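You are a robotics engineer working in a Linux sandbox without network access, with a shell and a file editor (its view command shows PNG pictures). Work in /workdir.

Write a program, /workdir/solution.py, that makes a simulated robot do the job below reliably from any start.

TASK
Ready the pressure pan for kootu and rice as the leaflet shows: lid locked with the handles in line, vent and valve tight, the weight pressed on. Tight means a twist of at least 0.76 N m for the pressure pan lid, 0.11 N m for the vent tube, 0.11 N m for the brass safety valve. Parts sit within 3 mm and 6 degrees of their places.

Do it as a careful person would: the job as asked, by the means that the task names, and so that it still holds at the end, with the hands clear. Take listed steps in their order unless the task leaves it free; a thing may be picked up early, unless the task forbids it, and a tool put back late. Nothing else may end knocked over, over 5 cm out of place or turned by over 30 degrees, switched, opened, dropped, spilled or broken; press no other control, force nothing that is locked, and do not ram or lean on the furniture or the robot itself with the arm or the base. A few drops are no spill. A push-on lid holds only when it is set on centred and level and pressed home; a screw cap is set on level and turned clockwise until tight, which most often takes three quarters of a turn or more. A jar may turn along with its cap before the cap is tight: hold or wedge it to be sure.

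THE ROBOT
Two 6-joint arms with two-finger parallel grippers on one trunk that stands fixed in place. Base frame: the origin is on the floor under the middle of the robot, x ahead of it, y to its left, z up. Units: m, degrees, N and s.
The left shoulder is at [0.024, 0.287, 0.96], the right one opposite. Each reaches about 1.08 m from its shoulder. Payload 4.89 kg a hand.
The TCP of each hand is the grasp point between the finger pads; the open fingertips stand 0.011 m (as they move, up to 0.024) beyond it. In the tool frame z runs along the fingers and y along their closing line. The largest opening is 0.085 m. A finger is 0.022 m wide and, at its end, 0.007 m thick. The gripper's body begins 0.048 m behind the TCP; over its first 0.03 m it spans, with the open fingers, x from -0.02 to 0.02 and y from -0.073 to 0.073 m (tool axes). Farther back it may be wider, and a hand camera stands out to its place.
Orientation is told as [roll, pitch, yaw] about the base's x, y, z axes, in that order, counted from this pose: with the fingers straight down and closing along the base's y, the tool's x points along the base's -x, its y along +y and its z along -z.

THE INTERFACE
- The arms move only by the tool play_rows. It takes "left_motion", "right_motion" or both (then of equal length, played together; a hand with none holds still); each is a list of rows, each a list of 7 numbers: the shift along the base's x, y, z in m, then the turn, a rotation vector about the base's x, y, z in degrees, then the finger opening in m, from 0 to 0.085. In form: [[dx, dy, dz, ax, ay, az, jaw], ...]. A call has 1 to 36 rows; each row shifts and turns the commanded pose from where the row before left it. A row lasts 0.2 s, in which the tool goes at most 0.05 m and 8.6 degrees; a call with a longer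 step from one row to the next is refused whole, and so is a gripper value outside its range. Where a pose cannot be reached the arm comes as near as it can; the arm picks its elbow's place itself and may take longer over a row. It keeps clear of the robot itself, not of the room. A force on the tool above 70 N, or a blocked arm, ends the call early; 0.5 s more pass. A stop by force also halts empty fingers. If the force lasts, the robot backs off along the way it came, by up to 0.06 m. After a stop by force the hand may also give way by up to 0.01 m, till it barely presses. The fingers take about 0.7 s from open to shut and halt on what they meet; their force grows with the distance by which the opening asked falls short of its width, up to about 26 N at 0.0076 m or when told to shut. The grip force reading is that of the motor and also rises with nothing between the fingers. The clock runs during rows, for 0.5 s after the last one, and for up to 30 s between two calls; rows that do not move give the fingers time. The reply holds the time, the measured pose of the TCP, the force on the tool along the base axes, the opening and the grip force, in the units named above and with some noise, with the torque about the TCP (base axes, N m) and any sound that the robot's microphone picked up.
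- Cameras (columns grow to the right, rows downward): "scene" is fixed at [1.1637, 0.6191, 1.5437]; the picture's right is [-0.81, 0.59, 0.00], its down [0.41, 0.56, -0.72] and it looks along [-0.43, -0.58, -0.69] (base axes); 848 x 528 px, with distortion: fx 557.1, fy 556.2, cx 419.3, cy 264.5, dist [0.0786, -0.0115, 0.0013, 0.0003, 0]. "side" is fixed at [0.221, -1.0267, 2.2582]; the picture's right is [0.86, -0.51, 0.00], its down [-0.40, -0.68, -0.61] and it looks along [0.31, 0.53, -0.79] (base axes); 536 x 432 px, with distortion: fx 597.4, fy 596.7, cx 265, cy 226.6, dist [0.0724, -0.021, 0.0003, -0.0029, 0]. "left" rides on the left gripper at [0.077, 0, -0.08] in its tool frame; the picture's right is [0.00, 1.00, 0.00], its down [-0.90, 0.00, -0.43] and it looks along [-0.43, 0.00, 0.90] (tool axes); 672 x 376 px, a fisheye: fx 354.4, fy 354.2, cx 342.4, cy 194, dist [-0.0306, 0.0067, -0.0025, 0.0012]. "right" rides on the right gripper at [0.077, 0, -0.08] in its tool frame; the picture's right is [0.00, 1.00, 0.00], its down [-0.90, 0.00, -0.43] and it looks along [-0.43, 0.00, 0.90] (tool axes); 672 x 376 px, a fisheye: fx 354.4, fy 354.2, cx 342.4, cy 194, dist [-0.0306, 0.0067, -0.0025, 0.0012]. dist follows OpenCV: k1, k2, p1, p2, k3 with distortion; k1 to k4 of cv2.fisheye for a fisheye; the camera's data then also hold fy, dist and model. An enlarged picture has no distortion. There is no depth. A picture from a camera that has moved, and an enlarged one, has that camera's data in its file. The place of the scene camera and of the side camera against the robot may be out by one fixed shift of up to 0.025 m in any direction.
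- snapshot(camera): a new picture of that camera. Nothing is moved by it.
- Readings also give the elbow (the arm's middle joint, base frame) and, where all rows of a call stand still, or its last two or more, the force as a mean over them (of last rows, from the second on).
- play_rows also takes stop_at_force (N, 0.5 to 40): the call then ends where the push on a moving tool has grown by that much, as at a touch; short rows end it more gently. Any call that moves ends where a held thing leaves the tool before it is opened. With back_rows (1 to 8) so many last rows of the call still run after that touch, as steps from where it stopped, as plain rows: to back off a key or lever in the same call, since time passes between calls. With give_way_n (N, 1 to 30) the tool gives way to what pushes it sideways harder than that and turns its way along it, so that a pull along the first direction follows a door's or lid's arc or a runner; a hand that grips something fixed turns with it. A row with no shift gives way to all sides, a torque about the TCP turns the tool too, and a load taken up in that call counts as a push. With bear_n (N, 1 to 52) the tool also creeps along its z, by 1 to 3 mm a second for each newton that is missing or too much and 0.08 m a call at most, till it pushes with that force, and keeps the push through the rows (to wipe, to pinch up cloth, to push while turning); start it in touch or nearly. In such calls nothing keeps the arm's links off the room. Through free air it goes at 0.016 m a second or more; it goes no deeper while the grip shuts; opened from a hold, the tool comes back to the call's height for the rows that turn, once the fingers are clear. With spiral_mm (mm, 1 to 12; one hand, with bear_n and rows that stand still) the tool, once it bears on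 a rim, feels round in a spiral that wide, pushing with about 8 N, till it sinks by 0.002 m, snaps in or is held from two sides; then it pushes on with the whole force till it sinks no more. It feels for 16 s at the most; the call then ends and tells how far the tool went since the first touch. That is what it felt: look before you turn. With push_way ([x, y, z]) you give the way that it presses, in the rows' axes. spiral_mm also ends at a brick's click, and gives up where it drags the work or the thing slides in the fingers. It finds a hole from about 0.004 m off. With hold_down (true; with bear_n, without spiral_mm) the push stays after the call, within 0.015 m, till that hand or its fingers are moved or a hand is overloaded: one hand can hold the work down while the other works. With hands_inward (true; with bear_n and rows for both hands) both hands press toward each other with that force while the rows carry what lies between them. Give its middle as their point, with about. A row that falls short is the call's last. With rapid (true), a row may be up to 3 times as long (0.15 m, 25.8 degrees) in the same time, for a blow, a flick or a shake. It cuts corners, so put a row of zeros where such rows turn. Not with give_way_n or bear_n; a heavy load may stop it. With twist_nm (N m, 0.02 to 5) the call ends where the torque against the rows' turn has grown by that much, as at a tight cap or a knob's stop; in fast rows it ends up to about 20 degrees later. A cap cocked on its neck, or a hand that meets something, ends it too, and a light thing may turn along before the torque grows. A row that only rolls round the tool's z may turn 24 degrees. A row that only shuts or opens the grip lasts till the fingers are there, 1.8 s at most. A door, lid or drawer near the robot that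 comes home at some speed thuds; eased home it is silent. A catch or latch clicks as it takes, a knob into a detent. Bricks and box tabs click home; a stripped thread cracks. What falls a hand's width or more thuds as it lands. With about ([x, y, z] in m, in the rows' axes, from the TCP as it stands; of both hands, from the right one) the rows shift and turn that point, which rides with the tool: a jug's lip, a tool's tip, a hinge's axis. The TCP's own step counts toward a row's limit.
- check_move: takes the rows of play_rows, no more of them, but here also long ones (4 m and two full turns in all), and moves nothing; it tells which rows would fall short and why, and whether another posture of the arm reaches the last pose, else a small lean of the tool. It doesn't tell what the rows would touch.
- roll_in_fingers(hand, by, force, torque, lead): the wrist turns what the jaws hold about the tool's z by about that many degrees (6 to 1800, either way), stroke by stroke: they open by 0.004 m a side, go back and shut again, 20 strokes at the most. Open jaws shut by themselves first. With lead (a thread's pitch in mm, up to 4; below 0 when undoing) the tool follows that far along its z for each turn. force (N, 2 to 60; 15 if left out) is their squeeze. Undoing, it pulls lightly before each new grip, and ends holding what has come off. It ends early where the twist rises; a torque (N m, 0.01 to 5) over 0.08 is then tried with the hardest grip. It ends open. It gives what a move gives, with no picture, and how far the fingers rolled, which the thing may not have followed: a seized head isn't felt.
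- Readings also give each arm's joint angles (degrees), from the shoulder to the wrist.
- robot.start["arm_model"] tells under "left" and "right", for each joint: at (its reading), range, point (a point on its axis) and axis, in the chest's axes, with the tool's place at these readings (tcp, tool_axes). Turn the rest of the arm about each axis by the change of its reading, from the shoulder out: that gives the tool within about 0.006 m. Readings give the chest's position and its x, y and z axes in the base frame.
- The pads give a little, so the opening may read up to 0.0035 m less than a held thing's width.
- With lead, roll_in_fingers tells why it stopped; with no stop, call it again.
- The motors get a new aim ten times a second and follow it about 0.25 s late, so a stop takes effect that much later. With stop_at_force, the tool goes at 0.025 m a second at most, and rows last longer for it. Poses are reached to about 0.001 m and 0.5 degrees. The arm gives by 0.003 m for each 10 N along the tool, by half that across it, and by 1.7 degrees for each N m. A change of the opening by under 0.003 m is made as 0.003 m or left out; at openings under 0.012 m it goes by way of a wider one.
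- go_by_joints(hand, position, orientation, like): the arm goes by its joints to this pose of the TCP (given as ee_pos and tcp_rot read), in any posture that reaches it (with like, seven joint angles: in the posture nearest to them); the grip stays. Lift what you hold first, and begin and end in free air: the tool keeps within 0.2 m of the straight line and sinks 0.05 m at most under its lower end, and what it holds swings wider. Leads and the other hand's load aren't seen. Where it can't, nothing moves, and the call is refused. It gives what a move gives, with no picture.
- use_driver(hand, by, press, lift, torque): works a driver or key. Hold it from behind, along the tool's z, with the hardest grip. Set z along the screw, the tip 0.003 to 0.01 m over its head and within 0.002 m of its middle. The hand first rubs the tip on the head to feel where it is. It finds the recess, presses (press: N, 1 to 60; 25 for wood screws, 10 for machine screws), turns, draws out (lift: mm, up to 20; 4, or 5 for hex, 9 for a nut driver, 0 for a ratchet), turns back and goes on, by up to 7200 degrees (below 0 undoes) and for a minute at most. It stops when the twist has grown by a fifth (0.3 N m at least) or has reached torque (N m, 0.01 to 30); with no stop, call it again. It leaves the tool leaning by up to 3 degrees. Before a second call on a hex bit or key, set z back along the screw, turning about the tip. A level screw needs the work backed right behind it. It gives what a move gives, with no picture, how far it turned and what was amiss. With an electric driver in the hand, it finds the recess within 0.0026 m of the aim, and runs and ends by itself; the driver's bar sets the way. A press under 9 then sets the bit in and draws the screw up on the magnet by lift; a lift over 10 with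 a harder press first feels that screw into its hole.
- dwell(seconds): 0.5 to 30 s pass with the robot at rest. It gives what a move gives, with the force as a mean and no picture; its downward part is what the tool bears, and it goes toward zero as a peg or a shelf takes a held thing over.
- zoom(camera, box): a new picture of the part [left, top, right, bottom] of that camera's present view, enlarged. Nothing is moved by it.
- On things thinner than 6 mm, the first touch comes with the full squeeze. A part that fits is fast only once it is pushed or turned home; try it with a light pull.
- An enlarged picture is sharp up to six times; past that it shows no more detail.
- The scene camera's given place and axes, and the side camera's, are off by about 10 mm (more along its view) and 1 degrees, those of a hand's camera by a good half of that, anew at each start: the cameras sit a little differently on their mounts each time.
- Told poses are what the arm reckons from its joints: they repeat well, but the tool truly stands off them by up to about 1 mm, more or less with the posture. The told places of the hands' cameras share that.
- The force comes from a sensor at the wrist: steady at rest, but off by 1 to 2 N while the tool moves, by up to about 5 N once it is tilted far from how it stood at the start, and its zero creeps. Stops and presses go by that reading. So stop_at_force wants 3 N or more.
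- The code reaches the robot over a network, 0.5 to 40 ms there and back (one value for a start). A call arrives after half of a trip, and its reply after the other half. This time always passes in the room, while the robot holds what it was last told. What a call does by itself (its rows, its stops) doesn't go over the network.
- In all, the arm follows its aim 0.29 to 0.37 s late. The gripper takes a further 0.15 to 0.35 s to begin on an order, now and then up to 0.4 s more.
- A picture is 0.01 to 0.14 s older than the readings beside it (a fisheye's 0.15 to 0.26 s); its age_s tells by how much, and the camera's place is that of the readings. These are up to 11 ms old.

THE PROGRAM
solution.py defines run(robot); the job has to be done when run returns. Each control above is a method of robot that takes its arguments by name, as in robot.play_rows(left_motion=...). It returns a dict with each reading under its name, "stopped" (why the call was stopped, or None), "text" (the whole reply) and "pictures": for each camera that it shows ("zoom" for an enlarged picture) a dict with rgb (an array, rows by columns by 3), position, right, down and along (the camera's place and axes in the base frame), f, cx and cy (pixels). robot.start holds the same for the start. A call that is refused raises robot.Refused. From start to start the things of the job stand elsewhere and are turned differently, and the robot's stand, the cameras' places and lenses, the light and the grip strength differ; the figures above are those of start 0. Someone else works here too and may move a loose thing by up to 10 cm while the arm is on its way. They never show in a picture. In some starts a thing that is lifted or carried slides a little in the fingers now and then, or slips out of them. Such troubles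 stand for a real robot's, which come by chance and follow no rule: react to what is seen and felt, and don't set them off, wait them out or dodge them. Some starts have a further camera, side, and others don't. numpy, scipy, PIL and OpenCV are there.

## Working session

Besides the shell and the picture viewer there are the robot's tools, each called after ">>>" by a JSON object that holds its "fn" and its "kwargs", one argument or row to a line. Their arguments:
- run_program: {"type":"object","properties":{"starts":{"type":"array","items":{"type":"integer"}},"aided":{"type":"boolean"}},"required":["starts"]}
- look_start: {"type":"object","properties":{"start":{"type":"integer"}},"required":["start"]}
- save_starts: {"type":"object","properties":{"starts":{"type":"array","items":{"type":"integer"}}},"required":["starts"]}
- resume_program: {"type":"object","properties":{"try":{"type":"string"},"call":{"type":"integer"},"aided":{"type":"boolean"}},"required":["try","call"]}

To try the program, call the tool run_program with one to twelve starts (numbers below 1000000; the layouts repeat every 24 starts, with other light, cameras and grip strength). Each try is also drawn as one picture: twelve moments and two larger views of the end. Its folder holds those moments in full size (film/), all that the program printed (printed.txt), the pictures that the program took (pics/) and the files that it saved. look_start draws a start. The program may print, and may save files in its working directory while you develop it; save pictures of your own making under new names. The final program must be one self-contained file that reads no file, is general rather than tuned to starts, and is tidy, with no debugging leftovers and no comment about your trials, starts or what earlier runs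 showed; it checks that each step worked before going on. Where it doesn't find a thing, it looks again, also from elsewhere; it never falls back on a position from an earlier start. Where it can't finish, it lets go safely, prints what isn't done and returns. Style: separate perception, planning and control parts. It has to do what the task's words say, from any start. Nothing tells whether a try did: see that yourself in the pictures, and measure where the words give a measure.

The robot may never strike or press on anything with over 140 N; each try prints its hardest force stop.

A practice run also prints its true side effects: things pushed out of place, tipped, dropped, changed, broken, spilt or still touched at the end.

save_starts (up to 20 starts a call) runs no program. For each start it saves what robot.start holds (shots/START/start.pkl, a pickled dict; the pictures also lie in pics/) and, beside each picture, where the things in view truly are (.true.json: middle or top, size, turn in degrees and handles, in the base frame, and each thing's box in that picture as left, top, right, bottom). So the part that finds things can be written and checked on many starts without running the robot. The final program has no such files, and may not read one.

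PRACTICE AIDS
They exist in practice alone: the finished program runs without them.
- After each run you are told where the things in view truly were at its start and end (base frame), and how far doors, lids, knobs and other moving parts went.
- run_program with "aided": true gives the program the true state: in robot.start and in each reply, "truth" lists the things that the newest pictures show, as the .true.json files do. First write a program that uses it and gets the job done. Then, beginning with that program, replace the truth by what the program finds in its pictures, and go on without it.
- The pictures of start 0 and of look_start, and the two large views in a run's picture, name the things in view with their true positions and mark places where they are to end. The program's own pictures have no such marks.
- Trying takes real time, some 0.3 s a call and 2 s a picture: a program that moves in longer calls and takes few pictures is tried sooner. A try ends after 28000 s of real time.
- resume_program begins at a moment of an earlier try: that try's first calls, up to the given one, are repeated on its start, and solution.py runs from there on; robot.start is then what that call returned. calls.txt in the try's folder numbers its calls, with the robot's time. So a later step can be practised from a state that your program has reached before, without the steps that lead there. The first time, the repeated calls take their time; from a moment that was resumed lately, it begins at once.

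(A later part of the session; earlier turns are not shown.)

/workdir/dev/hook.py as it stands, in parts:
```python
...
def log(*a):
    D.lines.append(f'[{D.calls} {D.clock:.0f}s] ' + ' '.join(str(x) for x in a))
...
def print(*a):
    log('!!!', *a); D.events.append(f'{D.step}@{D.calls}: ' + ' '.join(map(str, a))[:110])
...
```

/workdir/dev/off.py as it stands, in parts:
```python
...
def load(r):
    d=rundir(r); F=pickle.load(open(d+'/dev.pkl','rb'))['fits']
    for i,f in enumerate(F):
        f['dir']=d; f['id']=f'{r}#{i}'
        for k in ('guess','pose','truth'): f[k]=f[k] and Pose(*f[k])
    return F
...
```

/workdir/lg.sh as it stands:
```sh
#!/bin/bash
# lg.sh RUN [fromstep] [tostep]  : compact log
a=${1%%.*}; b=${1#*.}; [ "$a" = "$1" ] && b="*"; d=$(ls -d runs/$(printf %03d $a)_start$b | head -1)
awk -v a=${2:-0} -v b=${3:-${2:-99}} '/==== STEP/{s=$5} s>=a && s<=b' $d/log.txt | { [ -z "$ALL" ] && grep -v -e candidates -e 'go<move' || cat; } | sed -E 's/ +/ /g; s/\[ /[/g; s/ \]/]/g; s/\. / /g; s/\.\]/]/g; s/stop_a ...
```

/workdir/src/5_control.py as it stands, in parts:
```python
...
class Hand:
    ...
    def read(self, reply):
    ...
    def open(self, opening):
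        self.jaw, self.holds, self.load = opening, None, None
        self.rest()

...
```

>>> {"fn": "resume_program", "kwargs": {
  "try": "018_start1",
  "call": 253,
  "aided": true
}}

```text
start 1: the program ran to its end; ended at 847 s after 174 calls; force stops 0; side effects: small cooker is still touched; small lid is still touched; picture: runs/019_start1/film.png
truly, at the start (base frame, m): pressure pan middle [0.862, -0.05, 0.796], turned -180.0 degrees; lifting trivet middle [0.766, -0.283, 0.794], turned -90.0 degrees; rice pan middle [0.758, -0.481, 0.766], turned -90.0 degrees; cabbage pan middle [0.939, -0.299, 0.766], turned -90.0 degrees; flat pan cover middle [0.931, -0.479, 0.755], turned -90.0 degrees; red washer middle [0.737, 0.405, 0.754], turned -90.0 degrees; black washer middle [0.737, 0.265, 0.754], turned -90.0 degrees; pressure pan lid middle [0.897, 0.266, 0.769], turned -90.0 degrees; vent tube middle [0.737, 0.335, 0.765], turned -90.0 degrees; brass safety valve middle [0.737, 0.195, 0.752], turned -90.0 degrees; small whistle weight middle [0.737, 0.125, 0.767], turned -90.0 degrees; teal tray middle [0.845, -0.38, 0.746], turned -90.0 degrees
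truly, at the end (base frame, m): pressure pan middle [0.691, -0.034, 0.796], turned 179.0 degrees; lifting trivet middle [0.759, -0.035, 0.795], turned -1.0 degrees; rice pan middle [0.761, -0.032, 0.774], turned -91.0 degrees; cabbage pan middle [0.76, -0.033, 0.814], turned -91.0 degrees; flat pan cover middle [0.76, -0.033, 0.843], turned -91.0 degrees; red washer middle [0.737, 0.405, 0.754], turned -90.0 degrees; black washer middle [0.737, 0.265, 0.754], turned -90.0 degrees; pressure pan lid middle [0.694, -0.026, 0.87], turned 171.0 degrees; vent tube middle [0.737, 0.335, 0.765], turned -90.0 degrees; brass safety valve middle [0.737, 0.195, 0.752], turned -90.0 degrees; small whistle weight middle [0.737, 0.125, 0.767], turned -90.0 degrees; teal tray middle [0.847, 0.265, 0.748], turned -90.0 degrees; teal tray middle [0.845, -0.38, 0.746], turned -90.0 degrees
20:0.01 18:-0.04 16:0.02 14:0.09 12:0.14 10:0.17 8:0.25 6:0.25 4:0.35 2:0.33 0:0.47 -2:0.48 -4:0.51 -6:0.59 -8:0.62 -9:0.68 -12:0.66 -14:0.64 -15:1.43
-15:-0.02 -12:-0.66 -10:-0.68 -8:-0.72 -7:-0.74 -4:-0.51 -2:-0.62 -0:-0.51 2:-0.53 4:-0.51 6:-0.43 8:-0.33 10:-0.33 12:-0.27 14:-0.18 16:-0.09 18:-0.12 20:-0.10 22:-0.01 24:-0.09 26:-0.08 28:-0.15 30:-0.07 32:-0.02
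30:0.05 28:0.07 26:-0.20 24:-0.12 22:-0.03 20:-0.06 18:-0.01 16:-0.04 14:0.12 12:0.10 10:0.08 8:0.13 6:0.26 4:0.35 2:0.38 0:0.47 -2:0.46 -4:0.52 -6:0.66 -7:0.63 -10:0.63 -12:0.59 -14:0.81 -15:1.83
-14:0.31 -12:-0.57 -10:-0.75 -8:-0.69 -7:-0.69 -4:-0.75 -2:-0.68 -0:-0.65 2:-0.57 4:-0.51 6:-0.45 8:-0.35 10:-0.31 12:-0.34 14:-0.14 16:-0.18 18:-0.14 20:-0.08 22:-0.14 24:-0.08 26:0.05 28:-0.19 30:-0.09 32:-0.08 34:-0.25 36:0.01 38:-0.13 40:-0.10 42:-0.06 44:-0.08 46:-0.06
44:-0.05 42:-0.09 40:-0.07 38:0.14 36:-0.01 34:0.06 32:0.01 30:0.10 28:0.14 26:0.20 24:0.22 22:0.21 20:0.33 18:0.29 16:0.38 14:0.34 12:0.37 10:0.50 8:0.63 6:0.62 4:0.60 2:0.62 0:0.76 -1:1.77
-0:0.12 1:-0.76 4:-0.72 6:-0.74 8:-0.73 10:-0.75 12:-0.70 14:-0.63 16:-0.56 18:-0.51 20:-0.39 22:-0.38 24:-0.39 26:-0.15 28:-0.15 30:-0.10 32:-0.11 34:-0.08 36:-0.12 38:-0.13
36:-0.06 34:-0.10 32:0.15 30:-0.00 28:-0.06 26:-0.14 24:0.07 22:0.02 20:0.14 18:0.09 16:0.03 14:0.24 12:0.32 10:0.27 8:0.38 6:0.37 4:0.50 2:0.55 0:0.50 -2:0.60 -4:0.59 -6:0.65 -8:0.69 -9:1.61 | calls 427 pics 3 777s
```

```bash
cd /workdir && TQ=1 ./lg.sh 16.1 9 9 | cut -c1-200 | head -30; ls shots/1 shots/1/pics; python3 - <<'E'
import json
for s in (0,1):
    j=json.load(open(f'/workdir/shots/{s}/pics/000_scene.true.json'))
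    print([ (t['name'],t.get('box')) for t in (j if isinstance(j,list) else j['things'])])
E
ls tmp | head -50
```

```text
[216 497s] ==== STEP 9 the lid locked
[218 501s] #104 locate LID 070_zoom [674 87.4 845.2] y-160.2 t0.1 e0.70 c0.88 dg [-0.3 -0.3 0.2] err [-0.7 -0.7 0.2] -0.2 3.3s
[220 509s] L lower_to<lock_lid {sf: 4.0} [585.4 55.5 882.7] [-0.3 0 19.8] w62.0 F [-0.3 -0.5 0.5] T [0.03, 0.0, 0.02] => PAN[674.6 86.8 740] y179 t0
[221 511s] L lock_lid<attempt [585.3 55.5 882.8] [-0.3 0 19.8] w62.0 F [-0.3 -0.5 0.4] T [0.02, 0.01, 0.01] 
[222 513s] L shut<lock_lid [585.3 55.6 882.7] [0 0 19.8] w50.0 F [-0.1 -0.8 0.6] T [0.04, 0.05, -0.07] 
[223 516s] L swivel<lock_lid [579 79.7 882.7] [-0.9 -0.2 1.1] w52.4 F [-0.1 -23.7 -0.1] T [-0.17, 0.0, 0.58] => PAN[672.6 100.2 740] y-179 t0 TRIVET[674 99 745] y1 t0 RICE[674 98 752] y-89 t0 CABBAGE[
[224 517s] L swivel<lock_lid [579 81.3 883] [-1 0 0.8] w52.4 F [-1.3 -21.3 -0.3] T [-0.04, -0.17, 0.58] => PAN[673.6 103.3 740] y-178 t0 TRIVET[674 101 745] y1 t0 RICE[674 101 752] y-89 t0 CABBAGE[674
[225 519s] L lock_lid<attempt [579.1 81.3 883] [-1 0.1 0.9] w52.4 F [-1.4 -20.9 -0.4] T [-0.03, -0.14, 0.63] => LID[673.6 102.6 845] y-166 t0 WEIGHT[682 245 744] y-105 t0
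[226 522s] L open<lock_lid [579.2 80.1 883] [-0.9 0 1.6] w64.0 F [-0.7 -0.6 -0.3] T [0.0, -0.05, 0.02] => PAN[672.5 102.5 740] y-177 t0 TRIVET[673 101 745] y2 t0 RICE[674 101 752] y-88 t0 CABBAGE[674 
[227 524s] L go<rise [579.7 88 918.1] [-0.3 -0.2 0] w64.0 F [-0.6 -0 -0.2] T [-0.08, -0.05, 0.03] 
[228 525s] L go<rise [579.4 80.3 918.1] [-0.8 -0.1 1.4] w64.0 F [0 0 -0.3] T [-0.06, 0.07, 0.01] 
[230 529s] #105 locate LID 071_zoom [672.2 88 845.1] y-172.4 t1.0 e0.14 c0.92 dg [-1 6.1 -0] err [-0.1 -14.7 0.1] -7.4 3.2s
[230 529s] !!! Trouble: the lid is not seen down on the pan.
[231 534s] L go<rise [661.8 65.7 1083.6] [0 0.4 55] w85.2 F [-0.6 -0 -0.1] T [-0.04, -0.05, 0.02] => TRIVET[674 101 745] y2 t0
[233 537s] #106 locate LID 072_zoom [676 87.4 845.4] y-178.5 t1.0 e0.15 c0.91 dg [2.8 5.5 0.3] err [3.7 -15.3 0.4] -13.5 3.1s
[233 537s] !!! Trouble: the lid is not seen down on the pan.
[234 542s] L go<rise [652 82.4 1083.5] [-0.3 -0.1 0.2] w85.2 F [-0.2 0.1 -0.6] T [0.02, 0.03, 0.02] => LID[673.3 102.7 845] y-165 t0
[236 544s] #107 locate LID 073_zoom [676.3 86.9 846.7] y-168.6 t1.0 e0.13 c0.91 dg [3.1 5 1.5] err [3 -15.8 1.7] -3.6 2.6s
[236 544s] !!! Trouble: the lid is not seen down on the pan.
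[237 548s] L go<rise [652.9 82.2 1084.4] [0.2 0.2 0.2] w85.2 F [-0.3 0.3 0] T [-0.07, 0.04, -0.01] => RICE[674 100 752] y-88 t0
[239 550s] #108 locate LID 074_zoom [679.5 88.2 845.3] y-169.1 t1.0 e0.13 c0.91 dg [6.3 6.3 0.1] err [6.2 -14.5 0.3] -4.1 2.5s
[239 550s] !!! Trouble: the lid is not seen down on the pan.
[240 554s] L go<rise [653.2 82.4 1083.1] [0 -0.3 -0.3] w85.2 F [-0.1 -0.3 -0.2] T [0.03, 0.0, 0.01] => COVER[674 102 830] y-88 t0
[242 556s] #109 locate LID 075_zoom [677.4 87.6 845.5] y-169.6 t1.0 e0.14 c0.91 dg [4.2 5.6 0.3] err [4.1 -15.1 0.5] -4.6 2.4s
[242 556s] !!! Trouble: the lid is not seen down on the pan.
[243 560s] L go<rise [653 82.4 1083.6] [0.2 0.1 0.1] w85.2 F [-0.3 -0.8 -0.9] T [0.05, -0.05, 0.0] => LID[673.3 101.7 845] y-165 t0
[245 570s] R go<slide_pan [698.7 -44.7 856.3] [-0.8 -70.1 1.1] w34.0 F [-5 2.5 -1.9] T [-0.09, -0.23, 0.47] => PAN[920.6 -7.4 740] y-170 t0 TRIVET[922 -8 745] y10 t0 RICE[922 -8 752] y-80 t0 CABBAGE[9
[246 571s] R go<slide_pan [701.1 -46.4 856.3] [-0.8 -70.2 0] w34.4 F [-5 3 -1.9] T [-0.16, -0.21, 0.43] => PAN[922.4 -7.3 740] y-169 t0 TRIVET[924 -9 745] y10 t0 RICE[924 -9 752] y-80 t0 CABBAGE[924 -
[247 573s] R open<slide_pan [701 -46.5 856.3] [-0.9 -70.2 0.1] w60.4 F [-0 0.4 -1.9] T [-0.05, -0.26, -0.15] => COVER[923 -8 830] y-80 t0 LID[922.5 -7.7 845] y-155 t0
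[248 575s] R go<slide_pan [703.4 -48 946.4] [0.2 -70.1 -2.1] w60.4 F [0.4 -0 -1.8] T [-0.06, -0.28, -0.18] => LID[923.5 -7.7 845] y-155 t0
shots/1:
pics
start.pkl

shots/1/pics:
000_left.json
000_left.png
000_left.true.json
000_right.json
000_right.png
000_right.true.json
000_scene.json
000_scene.png
000_scene.true.json
000_side.json
000_side.png
000_side.true.json
[('pressure pan', [234, 213, 403, 347]), ('lifting trivet', [276, 157, 350, 235]), ('rice pan', [246, 138, 306, 184]), ('cabbage pan', [194, 202, 266, 259]), ('flat pan cover', [174, 173, 237, 211]), ('red washer', [551, 434, 566, 448]), ('black washer', [487, 368, 503, 383]), ('pressure pan lid', [352, 348, 514, 531]), ('vent tube', [518, 393, 532, 415]), ('brass safety valve', [461, 340, 475, 355]), ('small whistle weight', [437, 303, 450, 330]), ('teal tray', [156, 150, 369, 285])]
[('pressure pan', [293, 183, 435, 274]), ('lifting trivet', [417, 154, 469, 226]), ('rice pan', [457, 128, 508, 172]), ('cabbage pan', [364, 148, 416, 194]), ('flat pan cover', [400, 121, 447, 153]), ('red washer', [293, 459, 306, 472]), ('black washer', [336, 388, 350, 401]), ('pressure pan lid', [195, 292, 324, 446]), ('vent tube', [317, 421, 328, 435]), ('brass safety valve', [354, 357, 367, 371]), ('small whistle weight', [372, 322, 384, 342]), ('teal tray', [351, 110, 520, 241])]
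a.png
b.png
e.py
m1.png
m2.png
t.py
v.py
```

```bash
cd /workdir && python3 - <<'E'
from PIL import Image
a=Image.open('shots/0/pics/000_scene.png'); b=Image.open('shots/1/pics/000_scene.png')
m=Image.new('RGB',(a.width+b.width,max(a.height,b.height))); m.paste(a,(0,0)); m.paste(b,(a.width,0)); m.save('tmp/a.png')
E
ls runs; ls runs/001*/pics
```

```text
003_start2
004_start5
005_start5
006_start5
007_start5
008_start5
009_start5
010_start5
011_start4
012_start4
013_start4
014_start4
015_start12
015_start23
015_start4
016_start0
016_start1
016_start12
016_start23
016_start3
016_start6
017_start1
017_start10
017_start11
017_start13
017_start14
017_start15
017_start6
017_start7
017_start8
017_start9
018_start1
018_start13
018_start16
018_start17
019_start1ls: cannot access 'runs/001*/pics': No such file or directory
```

View /workdir/tmp/a.png

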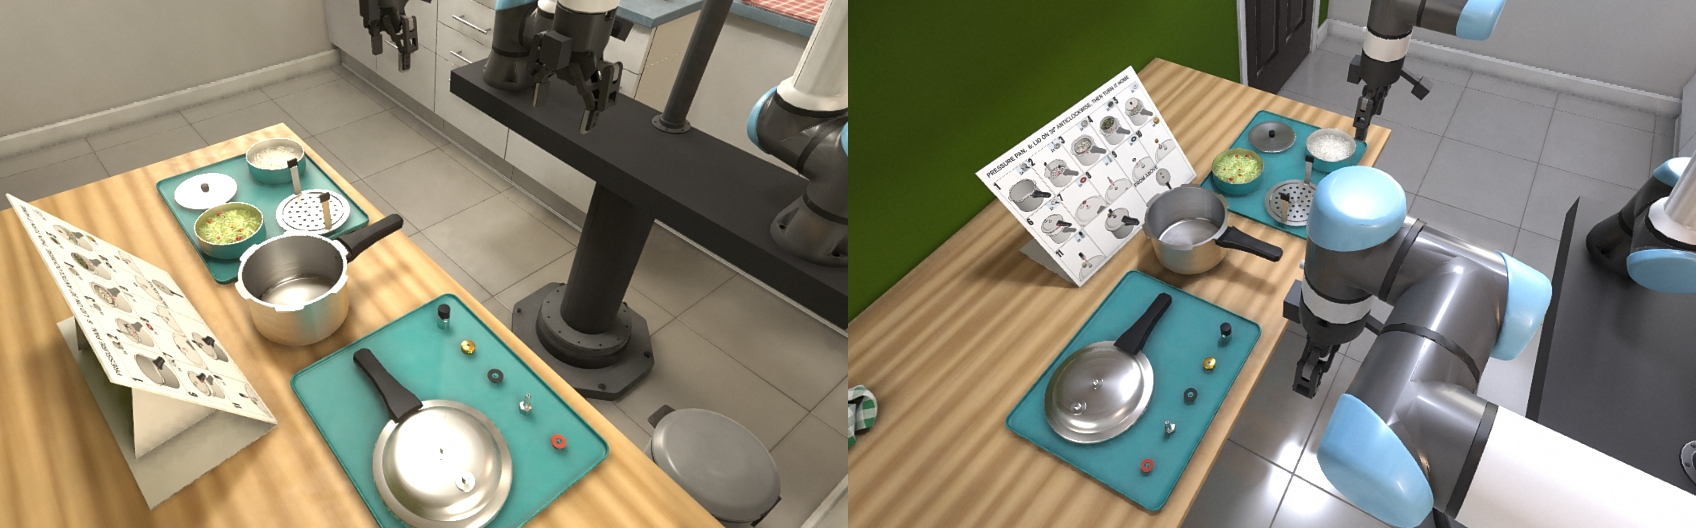

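```bash
cd /workdir && python3 - <<'E'
from PIL import Image
b=Image.open('shots/1/pics/000_scene.png').crop((115,55,360,295)).resize((980,960),Image.LANCZOS).rotate(-34,Image.BICUBIC).crop((100,0,980,700)); b.save('tmp/a.png')
E
python3 - <<'E'
import glob,re,numpy as np
for d in sorted(glob.glob('/workdir/runs/01[5-8]*')):
    try: L=open(d+'/log.txt').read().split('\n')
    except: continue
    out=[];y0=None
    for l in L:
        m=re.findall(r'\[([-\d. ,e]+)\]',l)
        if 'swivel<put_lid' in l: y0=float(prev[1].split()[2])+90
        if 'swivel<lock_lid' in l and y0:
            v=[np.array(x.replace(',',' ').split(),float) for x in m[:4]]
            out.append('%.1f:%.2f'%(y0-v[1][2],v[3][2]-.094*v[2][1]))
        if len(m)>3 and ' L ' in l: prev=m
    if out: print(d[-14:],' '.join(out[:9]))
E
```

```text
uns/015_start4 28.2:0.75 29.0:0.78 29.4:0.70 30.1:0.79 30.7:0.77 31.4:0.74 31.5:0.73 32.2:0.76 32.8:0.84
uns/016_start0 27.7:0.60 28.2:0.63 28.6:0.74 29.0:0.72 29.9:0.57 30.4:0.72 30.8:0.85 31.3:1.38
uns/016_start1 27.7:2.81 28.0:2.58
ns/016_start12 28.3:0.55 29.0:0.65 29.6:0.54 30.2:0.60 30.8:0.66 31.2:0.75 31.4:1.01 31.7:1.43
ns/016_start23 28.5:0.78 28.8:0.76 29.6:0.68 30.0:0.74 30.8:0.70 31.1:0.75 31.5:1.36 31.7:1.54
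uns/016_start3 27.9:0.67 28.7:0.69 29.2:0.62 30.0:0.71 30.4:0.55 31.0:0.77 31.7:0.60 32.1:0.63 32.8:0.48
ns/017_start10 27.2:0.69 27.8:0.66 28.4:0.68 29.0:0.56 29.6:0.54 30.1:0.92 30.2:1.07 30.5:1.60
ns/017_start11 28.0:0.71 28.7:0.70 29.1:0.75 29.5:0.35 29.7:0.85 29.8:1.62
ns/017_start13 28.3:0.78 29.1:0.62 29.2:0.73 29.9:0.74 30.4:1.17 30.5:1.40
ns/017_start14 27.8:0.61 28.4:0.52 29.2:0.45 29.4:0.44 30.1:0.50 30.8:0.41 31.5:0.53 32.1:0.64 32.3:1.01
ns/017_start15 27.7:0.70 28.4:0.59 28.6:0.61 29.3:0.63 29.9:0.73 30.1:1.21 30.5:1.57
uns/017_start6 27.9:0.57 28.5:0.71 29.2:0.67 29.9:0.67 30.3:1.03 30.5:1.37
uns/017_start7 27.1:0.61 27.8:0.67 28.1:0.76 28.7:0.59 29.3:0.67 29.8:0.53 30.0:0.72 30.1:1.54
uns/017_start8 27.3:0.65 27.9:0.65 28.6:0.62 29.2:0.73 29.8:0.87 30.0:0.98 30.2:1.21 30.4:1.81
uns/017_start9 27.2:0.66 27.9:0.61 28.4:0.61 29.0:0.70 29.6:0.67 30.2:0.63 30.8:0.70 30.9:1.17 31.4:1.60
uns/018_start1 27.6:0.41 28.0:0.48 28.7:0.48 29.1:0.50 30.0:0.55 30.4:0.53 31.0:0.58 31.6:0.60 32.2:0.60
ns/018_start13 27.5:0.57 28.4:0.75 29.1:0.71 29.3:0.54 30.2:0.85 30.4:1.31
ns/018_start16 27.6:0.63 28.3:0.73 29.0:0.40 29.2:0.37 30.0:0.53 30.7:0.66 31.4:0.85 31.5:1.33
```

View /workdir/tmp/a.png

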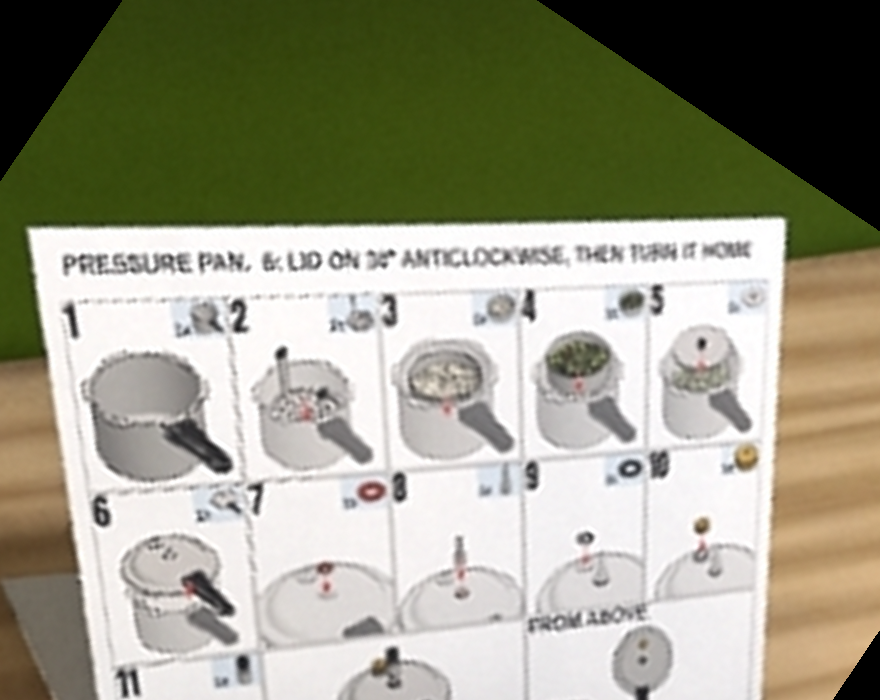

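```bash
cd /workdir && grep -c heard runs/019_start1/log.txt; grep -h -o "heard[^}]*" runs/019_start1/log.txt runs/018*/log.txt | sort | uniq -c; ./lg.sh 18.16 10 10 | cut -c1-220 | sed -n '6,32p'; echo; ./lg.sh 18.13 4 4 | cut -c1-220 | sed -n '9,36p' | grep -v "PAN 0"
```

```text
0
[214 473s] L shut<grasp [737.6 454.4 769.5] [0.1 -0.1 -0.3] w21.6 F [-0 -0 0.1] 
[215 474s] L go<rise [737.4 454.2 794.8] [0.1 -0.1 -0.3] w21.6 F [0.1 -0.1 -0.8] => RED_WASHER[737 455 778] y-90 t0
[216 476s] L go<put_washer [732.4 488.7 794.7] [0.1 -0.1 -0.3] w21.6 F [0 -0.2 -0.3] => RED_WASHER[732 489 778] y-90 t0
[217 478s] L lower_to<put_washer {sf: 4.0} [732.4 488.7 772.5] [0.1 -0.1 -0.3] w21.6 F [-0.6 -0.4 -0.2] => RED_WASHER[732 489 756] y-90 t0
[218 479s] L open<put_washer [732.1 489 773.4] [0.2 -0.1 -0.3] w36.4 F [-0.1 0.2 1.1] => RED_WASHER[732 493 744] y-90 t0 BLACK_WASHER[736 319 753] y-90 t0 VENT[737 389 744] y-90 t0 VALVE[736 249 744] y-90 t0 WEIGHT[736 1
[219 481s] L go<rise [732.1 488.4 812.5] [0.1 -0.1 -0.3] w36.4 F [-0.2 -0.1 -0.5] 
[221 486s] #110 locate VENT_STUD 064_zoom [801.4 21.3 884.5] y178.5 t0.0 e0.79 c1.00 dg [0.2 0.7 1.7] 0.2s
[223 488s] #111 refine VENT_STUD 065_zoom [801.5 21.2 882.4] y178.5 t0.1 e0.79 c1.00 dg [0 -0 -0.4] 0.1s
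[223 488s] #112 refine VENT_STUD 065_zoom [801.4 21.2 883] y178.5 t0.1 e0.71 c1.00 dg [0 -0 -2.8] 0.0s
[223 488s] #113 refine VENT_STUD 065_zoom [801.4 21.2 885.6] y178.5 t0.1 e0.47 c1.00 dg [-0 -0 -3.2] 0.0s
[227 496s] #116 locate RED_WASHER 067_zoom [732 492.8 743.9] y-0.0 t0.0 e0.99 c0.95 dg [2.3 3.6 -9.1] err [-0 -0.2 -0.1] 0.0 0.3s
[229 498s] #117 refine RED_WASHER 068_zoom [732.1 492.7 743.1] y-0.0 t0.1 e0.99 c0.95 dg [0.1 -0.1 -0.9] err [0.1 -0.3 -0.9] -0.0 0.1s
[229 498s] #118 locate RED_WASHER 068_zoom [731.7 492.7 743.7] y-0.0 t0.1 e0.97 c0.95 dg [-0.4 -0 0.6] err [-0.3 -0.3 -0.3] 0.0 0.1s
[230 500s] L lower_to<grasp {sf: 4.0} [732.1 493 775.1] [0 0.1 0.3] w36.1 F [0.1 -0.6 0.4] {stopped: touch} 
[231 502s] L lower_to<touch_down {sf: 3} [732.1 493 775.1] [0 0.1 0.3] w36.1 F [-0.1 -0.3 0.6] {stopped: touch} 
[232 504s] L shut<grasp [732.1 493 775.1] [0 0.1 0.3] w0.0 F [0 0.1 0.2] => RED_WASHER[732 486 744] y-90 t0 BLACK_WASHER[738 312 753] y-90 t0 VENT[737 382 744] y-90 t0 VALVE[738 242 744] y-90 t0 WEIGHT[738 172 744] y-90 
[232 504s] !!! Trouble: the fingers missed the red washer.
[233 505s] L open<recover [732.5 492.7 775.7] [0 0.1 0.3] w12.9 F [0.3 -0.5 0.9] => RED_WASHER[732 488 744] y-90 t0 BLACK_WASHER[737 314 753] y-90 t0 VENT[737 384 744] y-90 t0 VALVE[737 244 744] y-90 t0 WEIGHT[737 174 74
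[234 507s] L go<rise [731.6 492.7 814.9] [0 0.1 0.3] w12.9 F [0 0 -0.7] 
[236 511s] #119 locate VENT_STUD 069_zoom [801.2 21.3 882.3] y178.5 t0.0 e0.80 c1.00 dg [0 0.8 -0.5] 0.2s
[238 514s] #120 refine VENT_STUD 070_zoom [801.2 21.2 882.6] y178.5 t0.1 e0.87 c1.00 dg [-0 -0 -0.2] 0.1s
[238 514s] #121 refine VENT_STUD 070_zoom [801.2 21.2 883.4] y178.5 t0.0 e0.78 c1.00 dg [-0 -0.1 -2.4] 0.0s
[238 514s] #122 refine VENT_STUD 070_zoom [801.1 21.2 886.4] y178.5 t0.0 e0.41 c1.00 dg [-0.1 -0.1 -2.4] 0.0s
[240 518s] #123 locate RED_WASHER 071_zoom [732.4 487.7 744] y-0.0 t0.0 e0.99 c0.95 dg [0.4 -5.1 0.1] err [0.4 -0.3 0] -0.0 0.3s
[242 521s] #124 refine RED_WASHER 072_zoom [732.4 487.6 743.6] y-0.0 t0.1 e0.99 c0.95 dg [0 -0.1 -0.4] err [0.4 -0.4 -0.4] 0.0 0.1s
[242 521s] #125 locate RED_WASHER 072_zoom [732.4 487.6 743.7] y-0.0 t0.1 e0.97 c0.95 dg [-0.1 -0 0.1] err [0.4 -0.4 -0.3] -0.0 0.1s
[243 523s] L lower_to<grasp {sf: 4.0} [732.4 487.5 775.2] [-0.4 0.2 -0.1] w36.4 F [-0.5 -0.2 0.5] {stopped: touch} 

[112 262s] R go<set_down [794.9 -38.1 924.4] [-1 -0.4 -1.5] w4.0 F [0.5 -0.2 -3] => CABBAGE[797 25 867] y-91 t2
[113 266s] R lower_to<set_down {sf: 6.5} [795.2 -38.6 860.4] [-1 -0.4 -1.5] w4.0 F [0.3 -0.1 -2.7] => CABBAGE[797 24 803] y-91 t2
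[114 269s] R lower_to<set_down {sf: 5.5} [795.3 -37.8 846.4] [-0.5 -0.4 -1.6] w4.0 F [0.5 -0.3 -1] => RICE[799 25 752] y-91 t0 CABBAGE[797 26 791] y-91 t0
[115 270s] R open<leave [795.3 -37.6 846.3] [-0.8 -0.8 -1.5] w12.8 F [0.1 -0.3 -0.4] => TRIVET[799 24 745] y-1 t0
[116 272s] R go<back_out_of_pan [795.3 -37.7 889.6] [-0.8 -0.8 -1.5] w12.8 F [-0.3 -0.1 -0.7] 
[117 274s] R go<back_out_of_pan [795.5 -37.7 899.7] [0 0.3 -1.5] w12.8 F [-0.2 0.1 -0.2] 
[121 282s] #64 locate CABBAGE 037_zoom [797.2 25.6 790.6] y-1.3 t0.0 e1.00 c0.76 dg [-2.3 0.7 -0.4] err [0.2 -0.4 -0.4] 0.0 0.2s
[123 290s] R lower_to<grasp {sf: 4.0} [795.3 -37.9 856.3] [-0.1 -0.1 -1.4] w12.4 F [0.1 0.4 -0.4] {stopped: touch} 
[123 290s] !!! Trouble: the fingers met something on the way to the cabbage pan.
[124 292s] R go<rise [795.8 -39.1 897.1] [-0.1 -0.1 -1.4] w12.8 F [-0.2 0 -0.9] 
[128 300s] #68 locate CABBAGE 039_zoom [797.3 25.9 790.8] y-1.3 t0.0 e0.99 c0.72 dg [-2.5 1.3 -0.2] err [0.3 -0.1 -0.2] -0.0 0.3s
[130 308s] R lower_to<grasp {sf: 4.0} [795.9 -38.2 858.9] [-0.3 -0.1 -1.5] w12.4 F [-0.5 0.1 -0.6] {stopped: touch} => CABBAGE[797 25 791] y-91 t0
[130 308s] !!! Trouble: the fingers met something on the way to the cabbage pan.
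[131 310s] R go<rise [795.6 -38.4 898.7] [-0.3 -0.1 -1.4] w12.4 F [-0.1 -0.9 -0.8] 
[135 318s] #72 locate CABBAGE 041_zoom [797 25.7 790.8] y-1.4 t0.0 e0.99 c0.75 dg [-2.7 1.1 -0.2] err [0 0.7 -0.2] -0.0 0.2s
[137 327s] R lower_to<grasp {sf: 4.0} [795.4 -38 845.6] [-0.1 -0.3 -1.4] w12.0 F [-0.6 0 1] 
[138 329s] R shut<grasp [795.9 -38.4 844.7] [-0.1 -0.3 -1.4] w4.0 F [-0.1 -0.9 0.2] 
[139 330s] R go<shift_in_pan [798 -40.5 848.2] [-0.4 -0.3 -1.3] w4.0 F [-0.9 0.4 -3.8] => CABBAGE[799 23 793] y-91 t1
```

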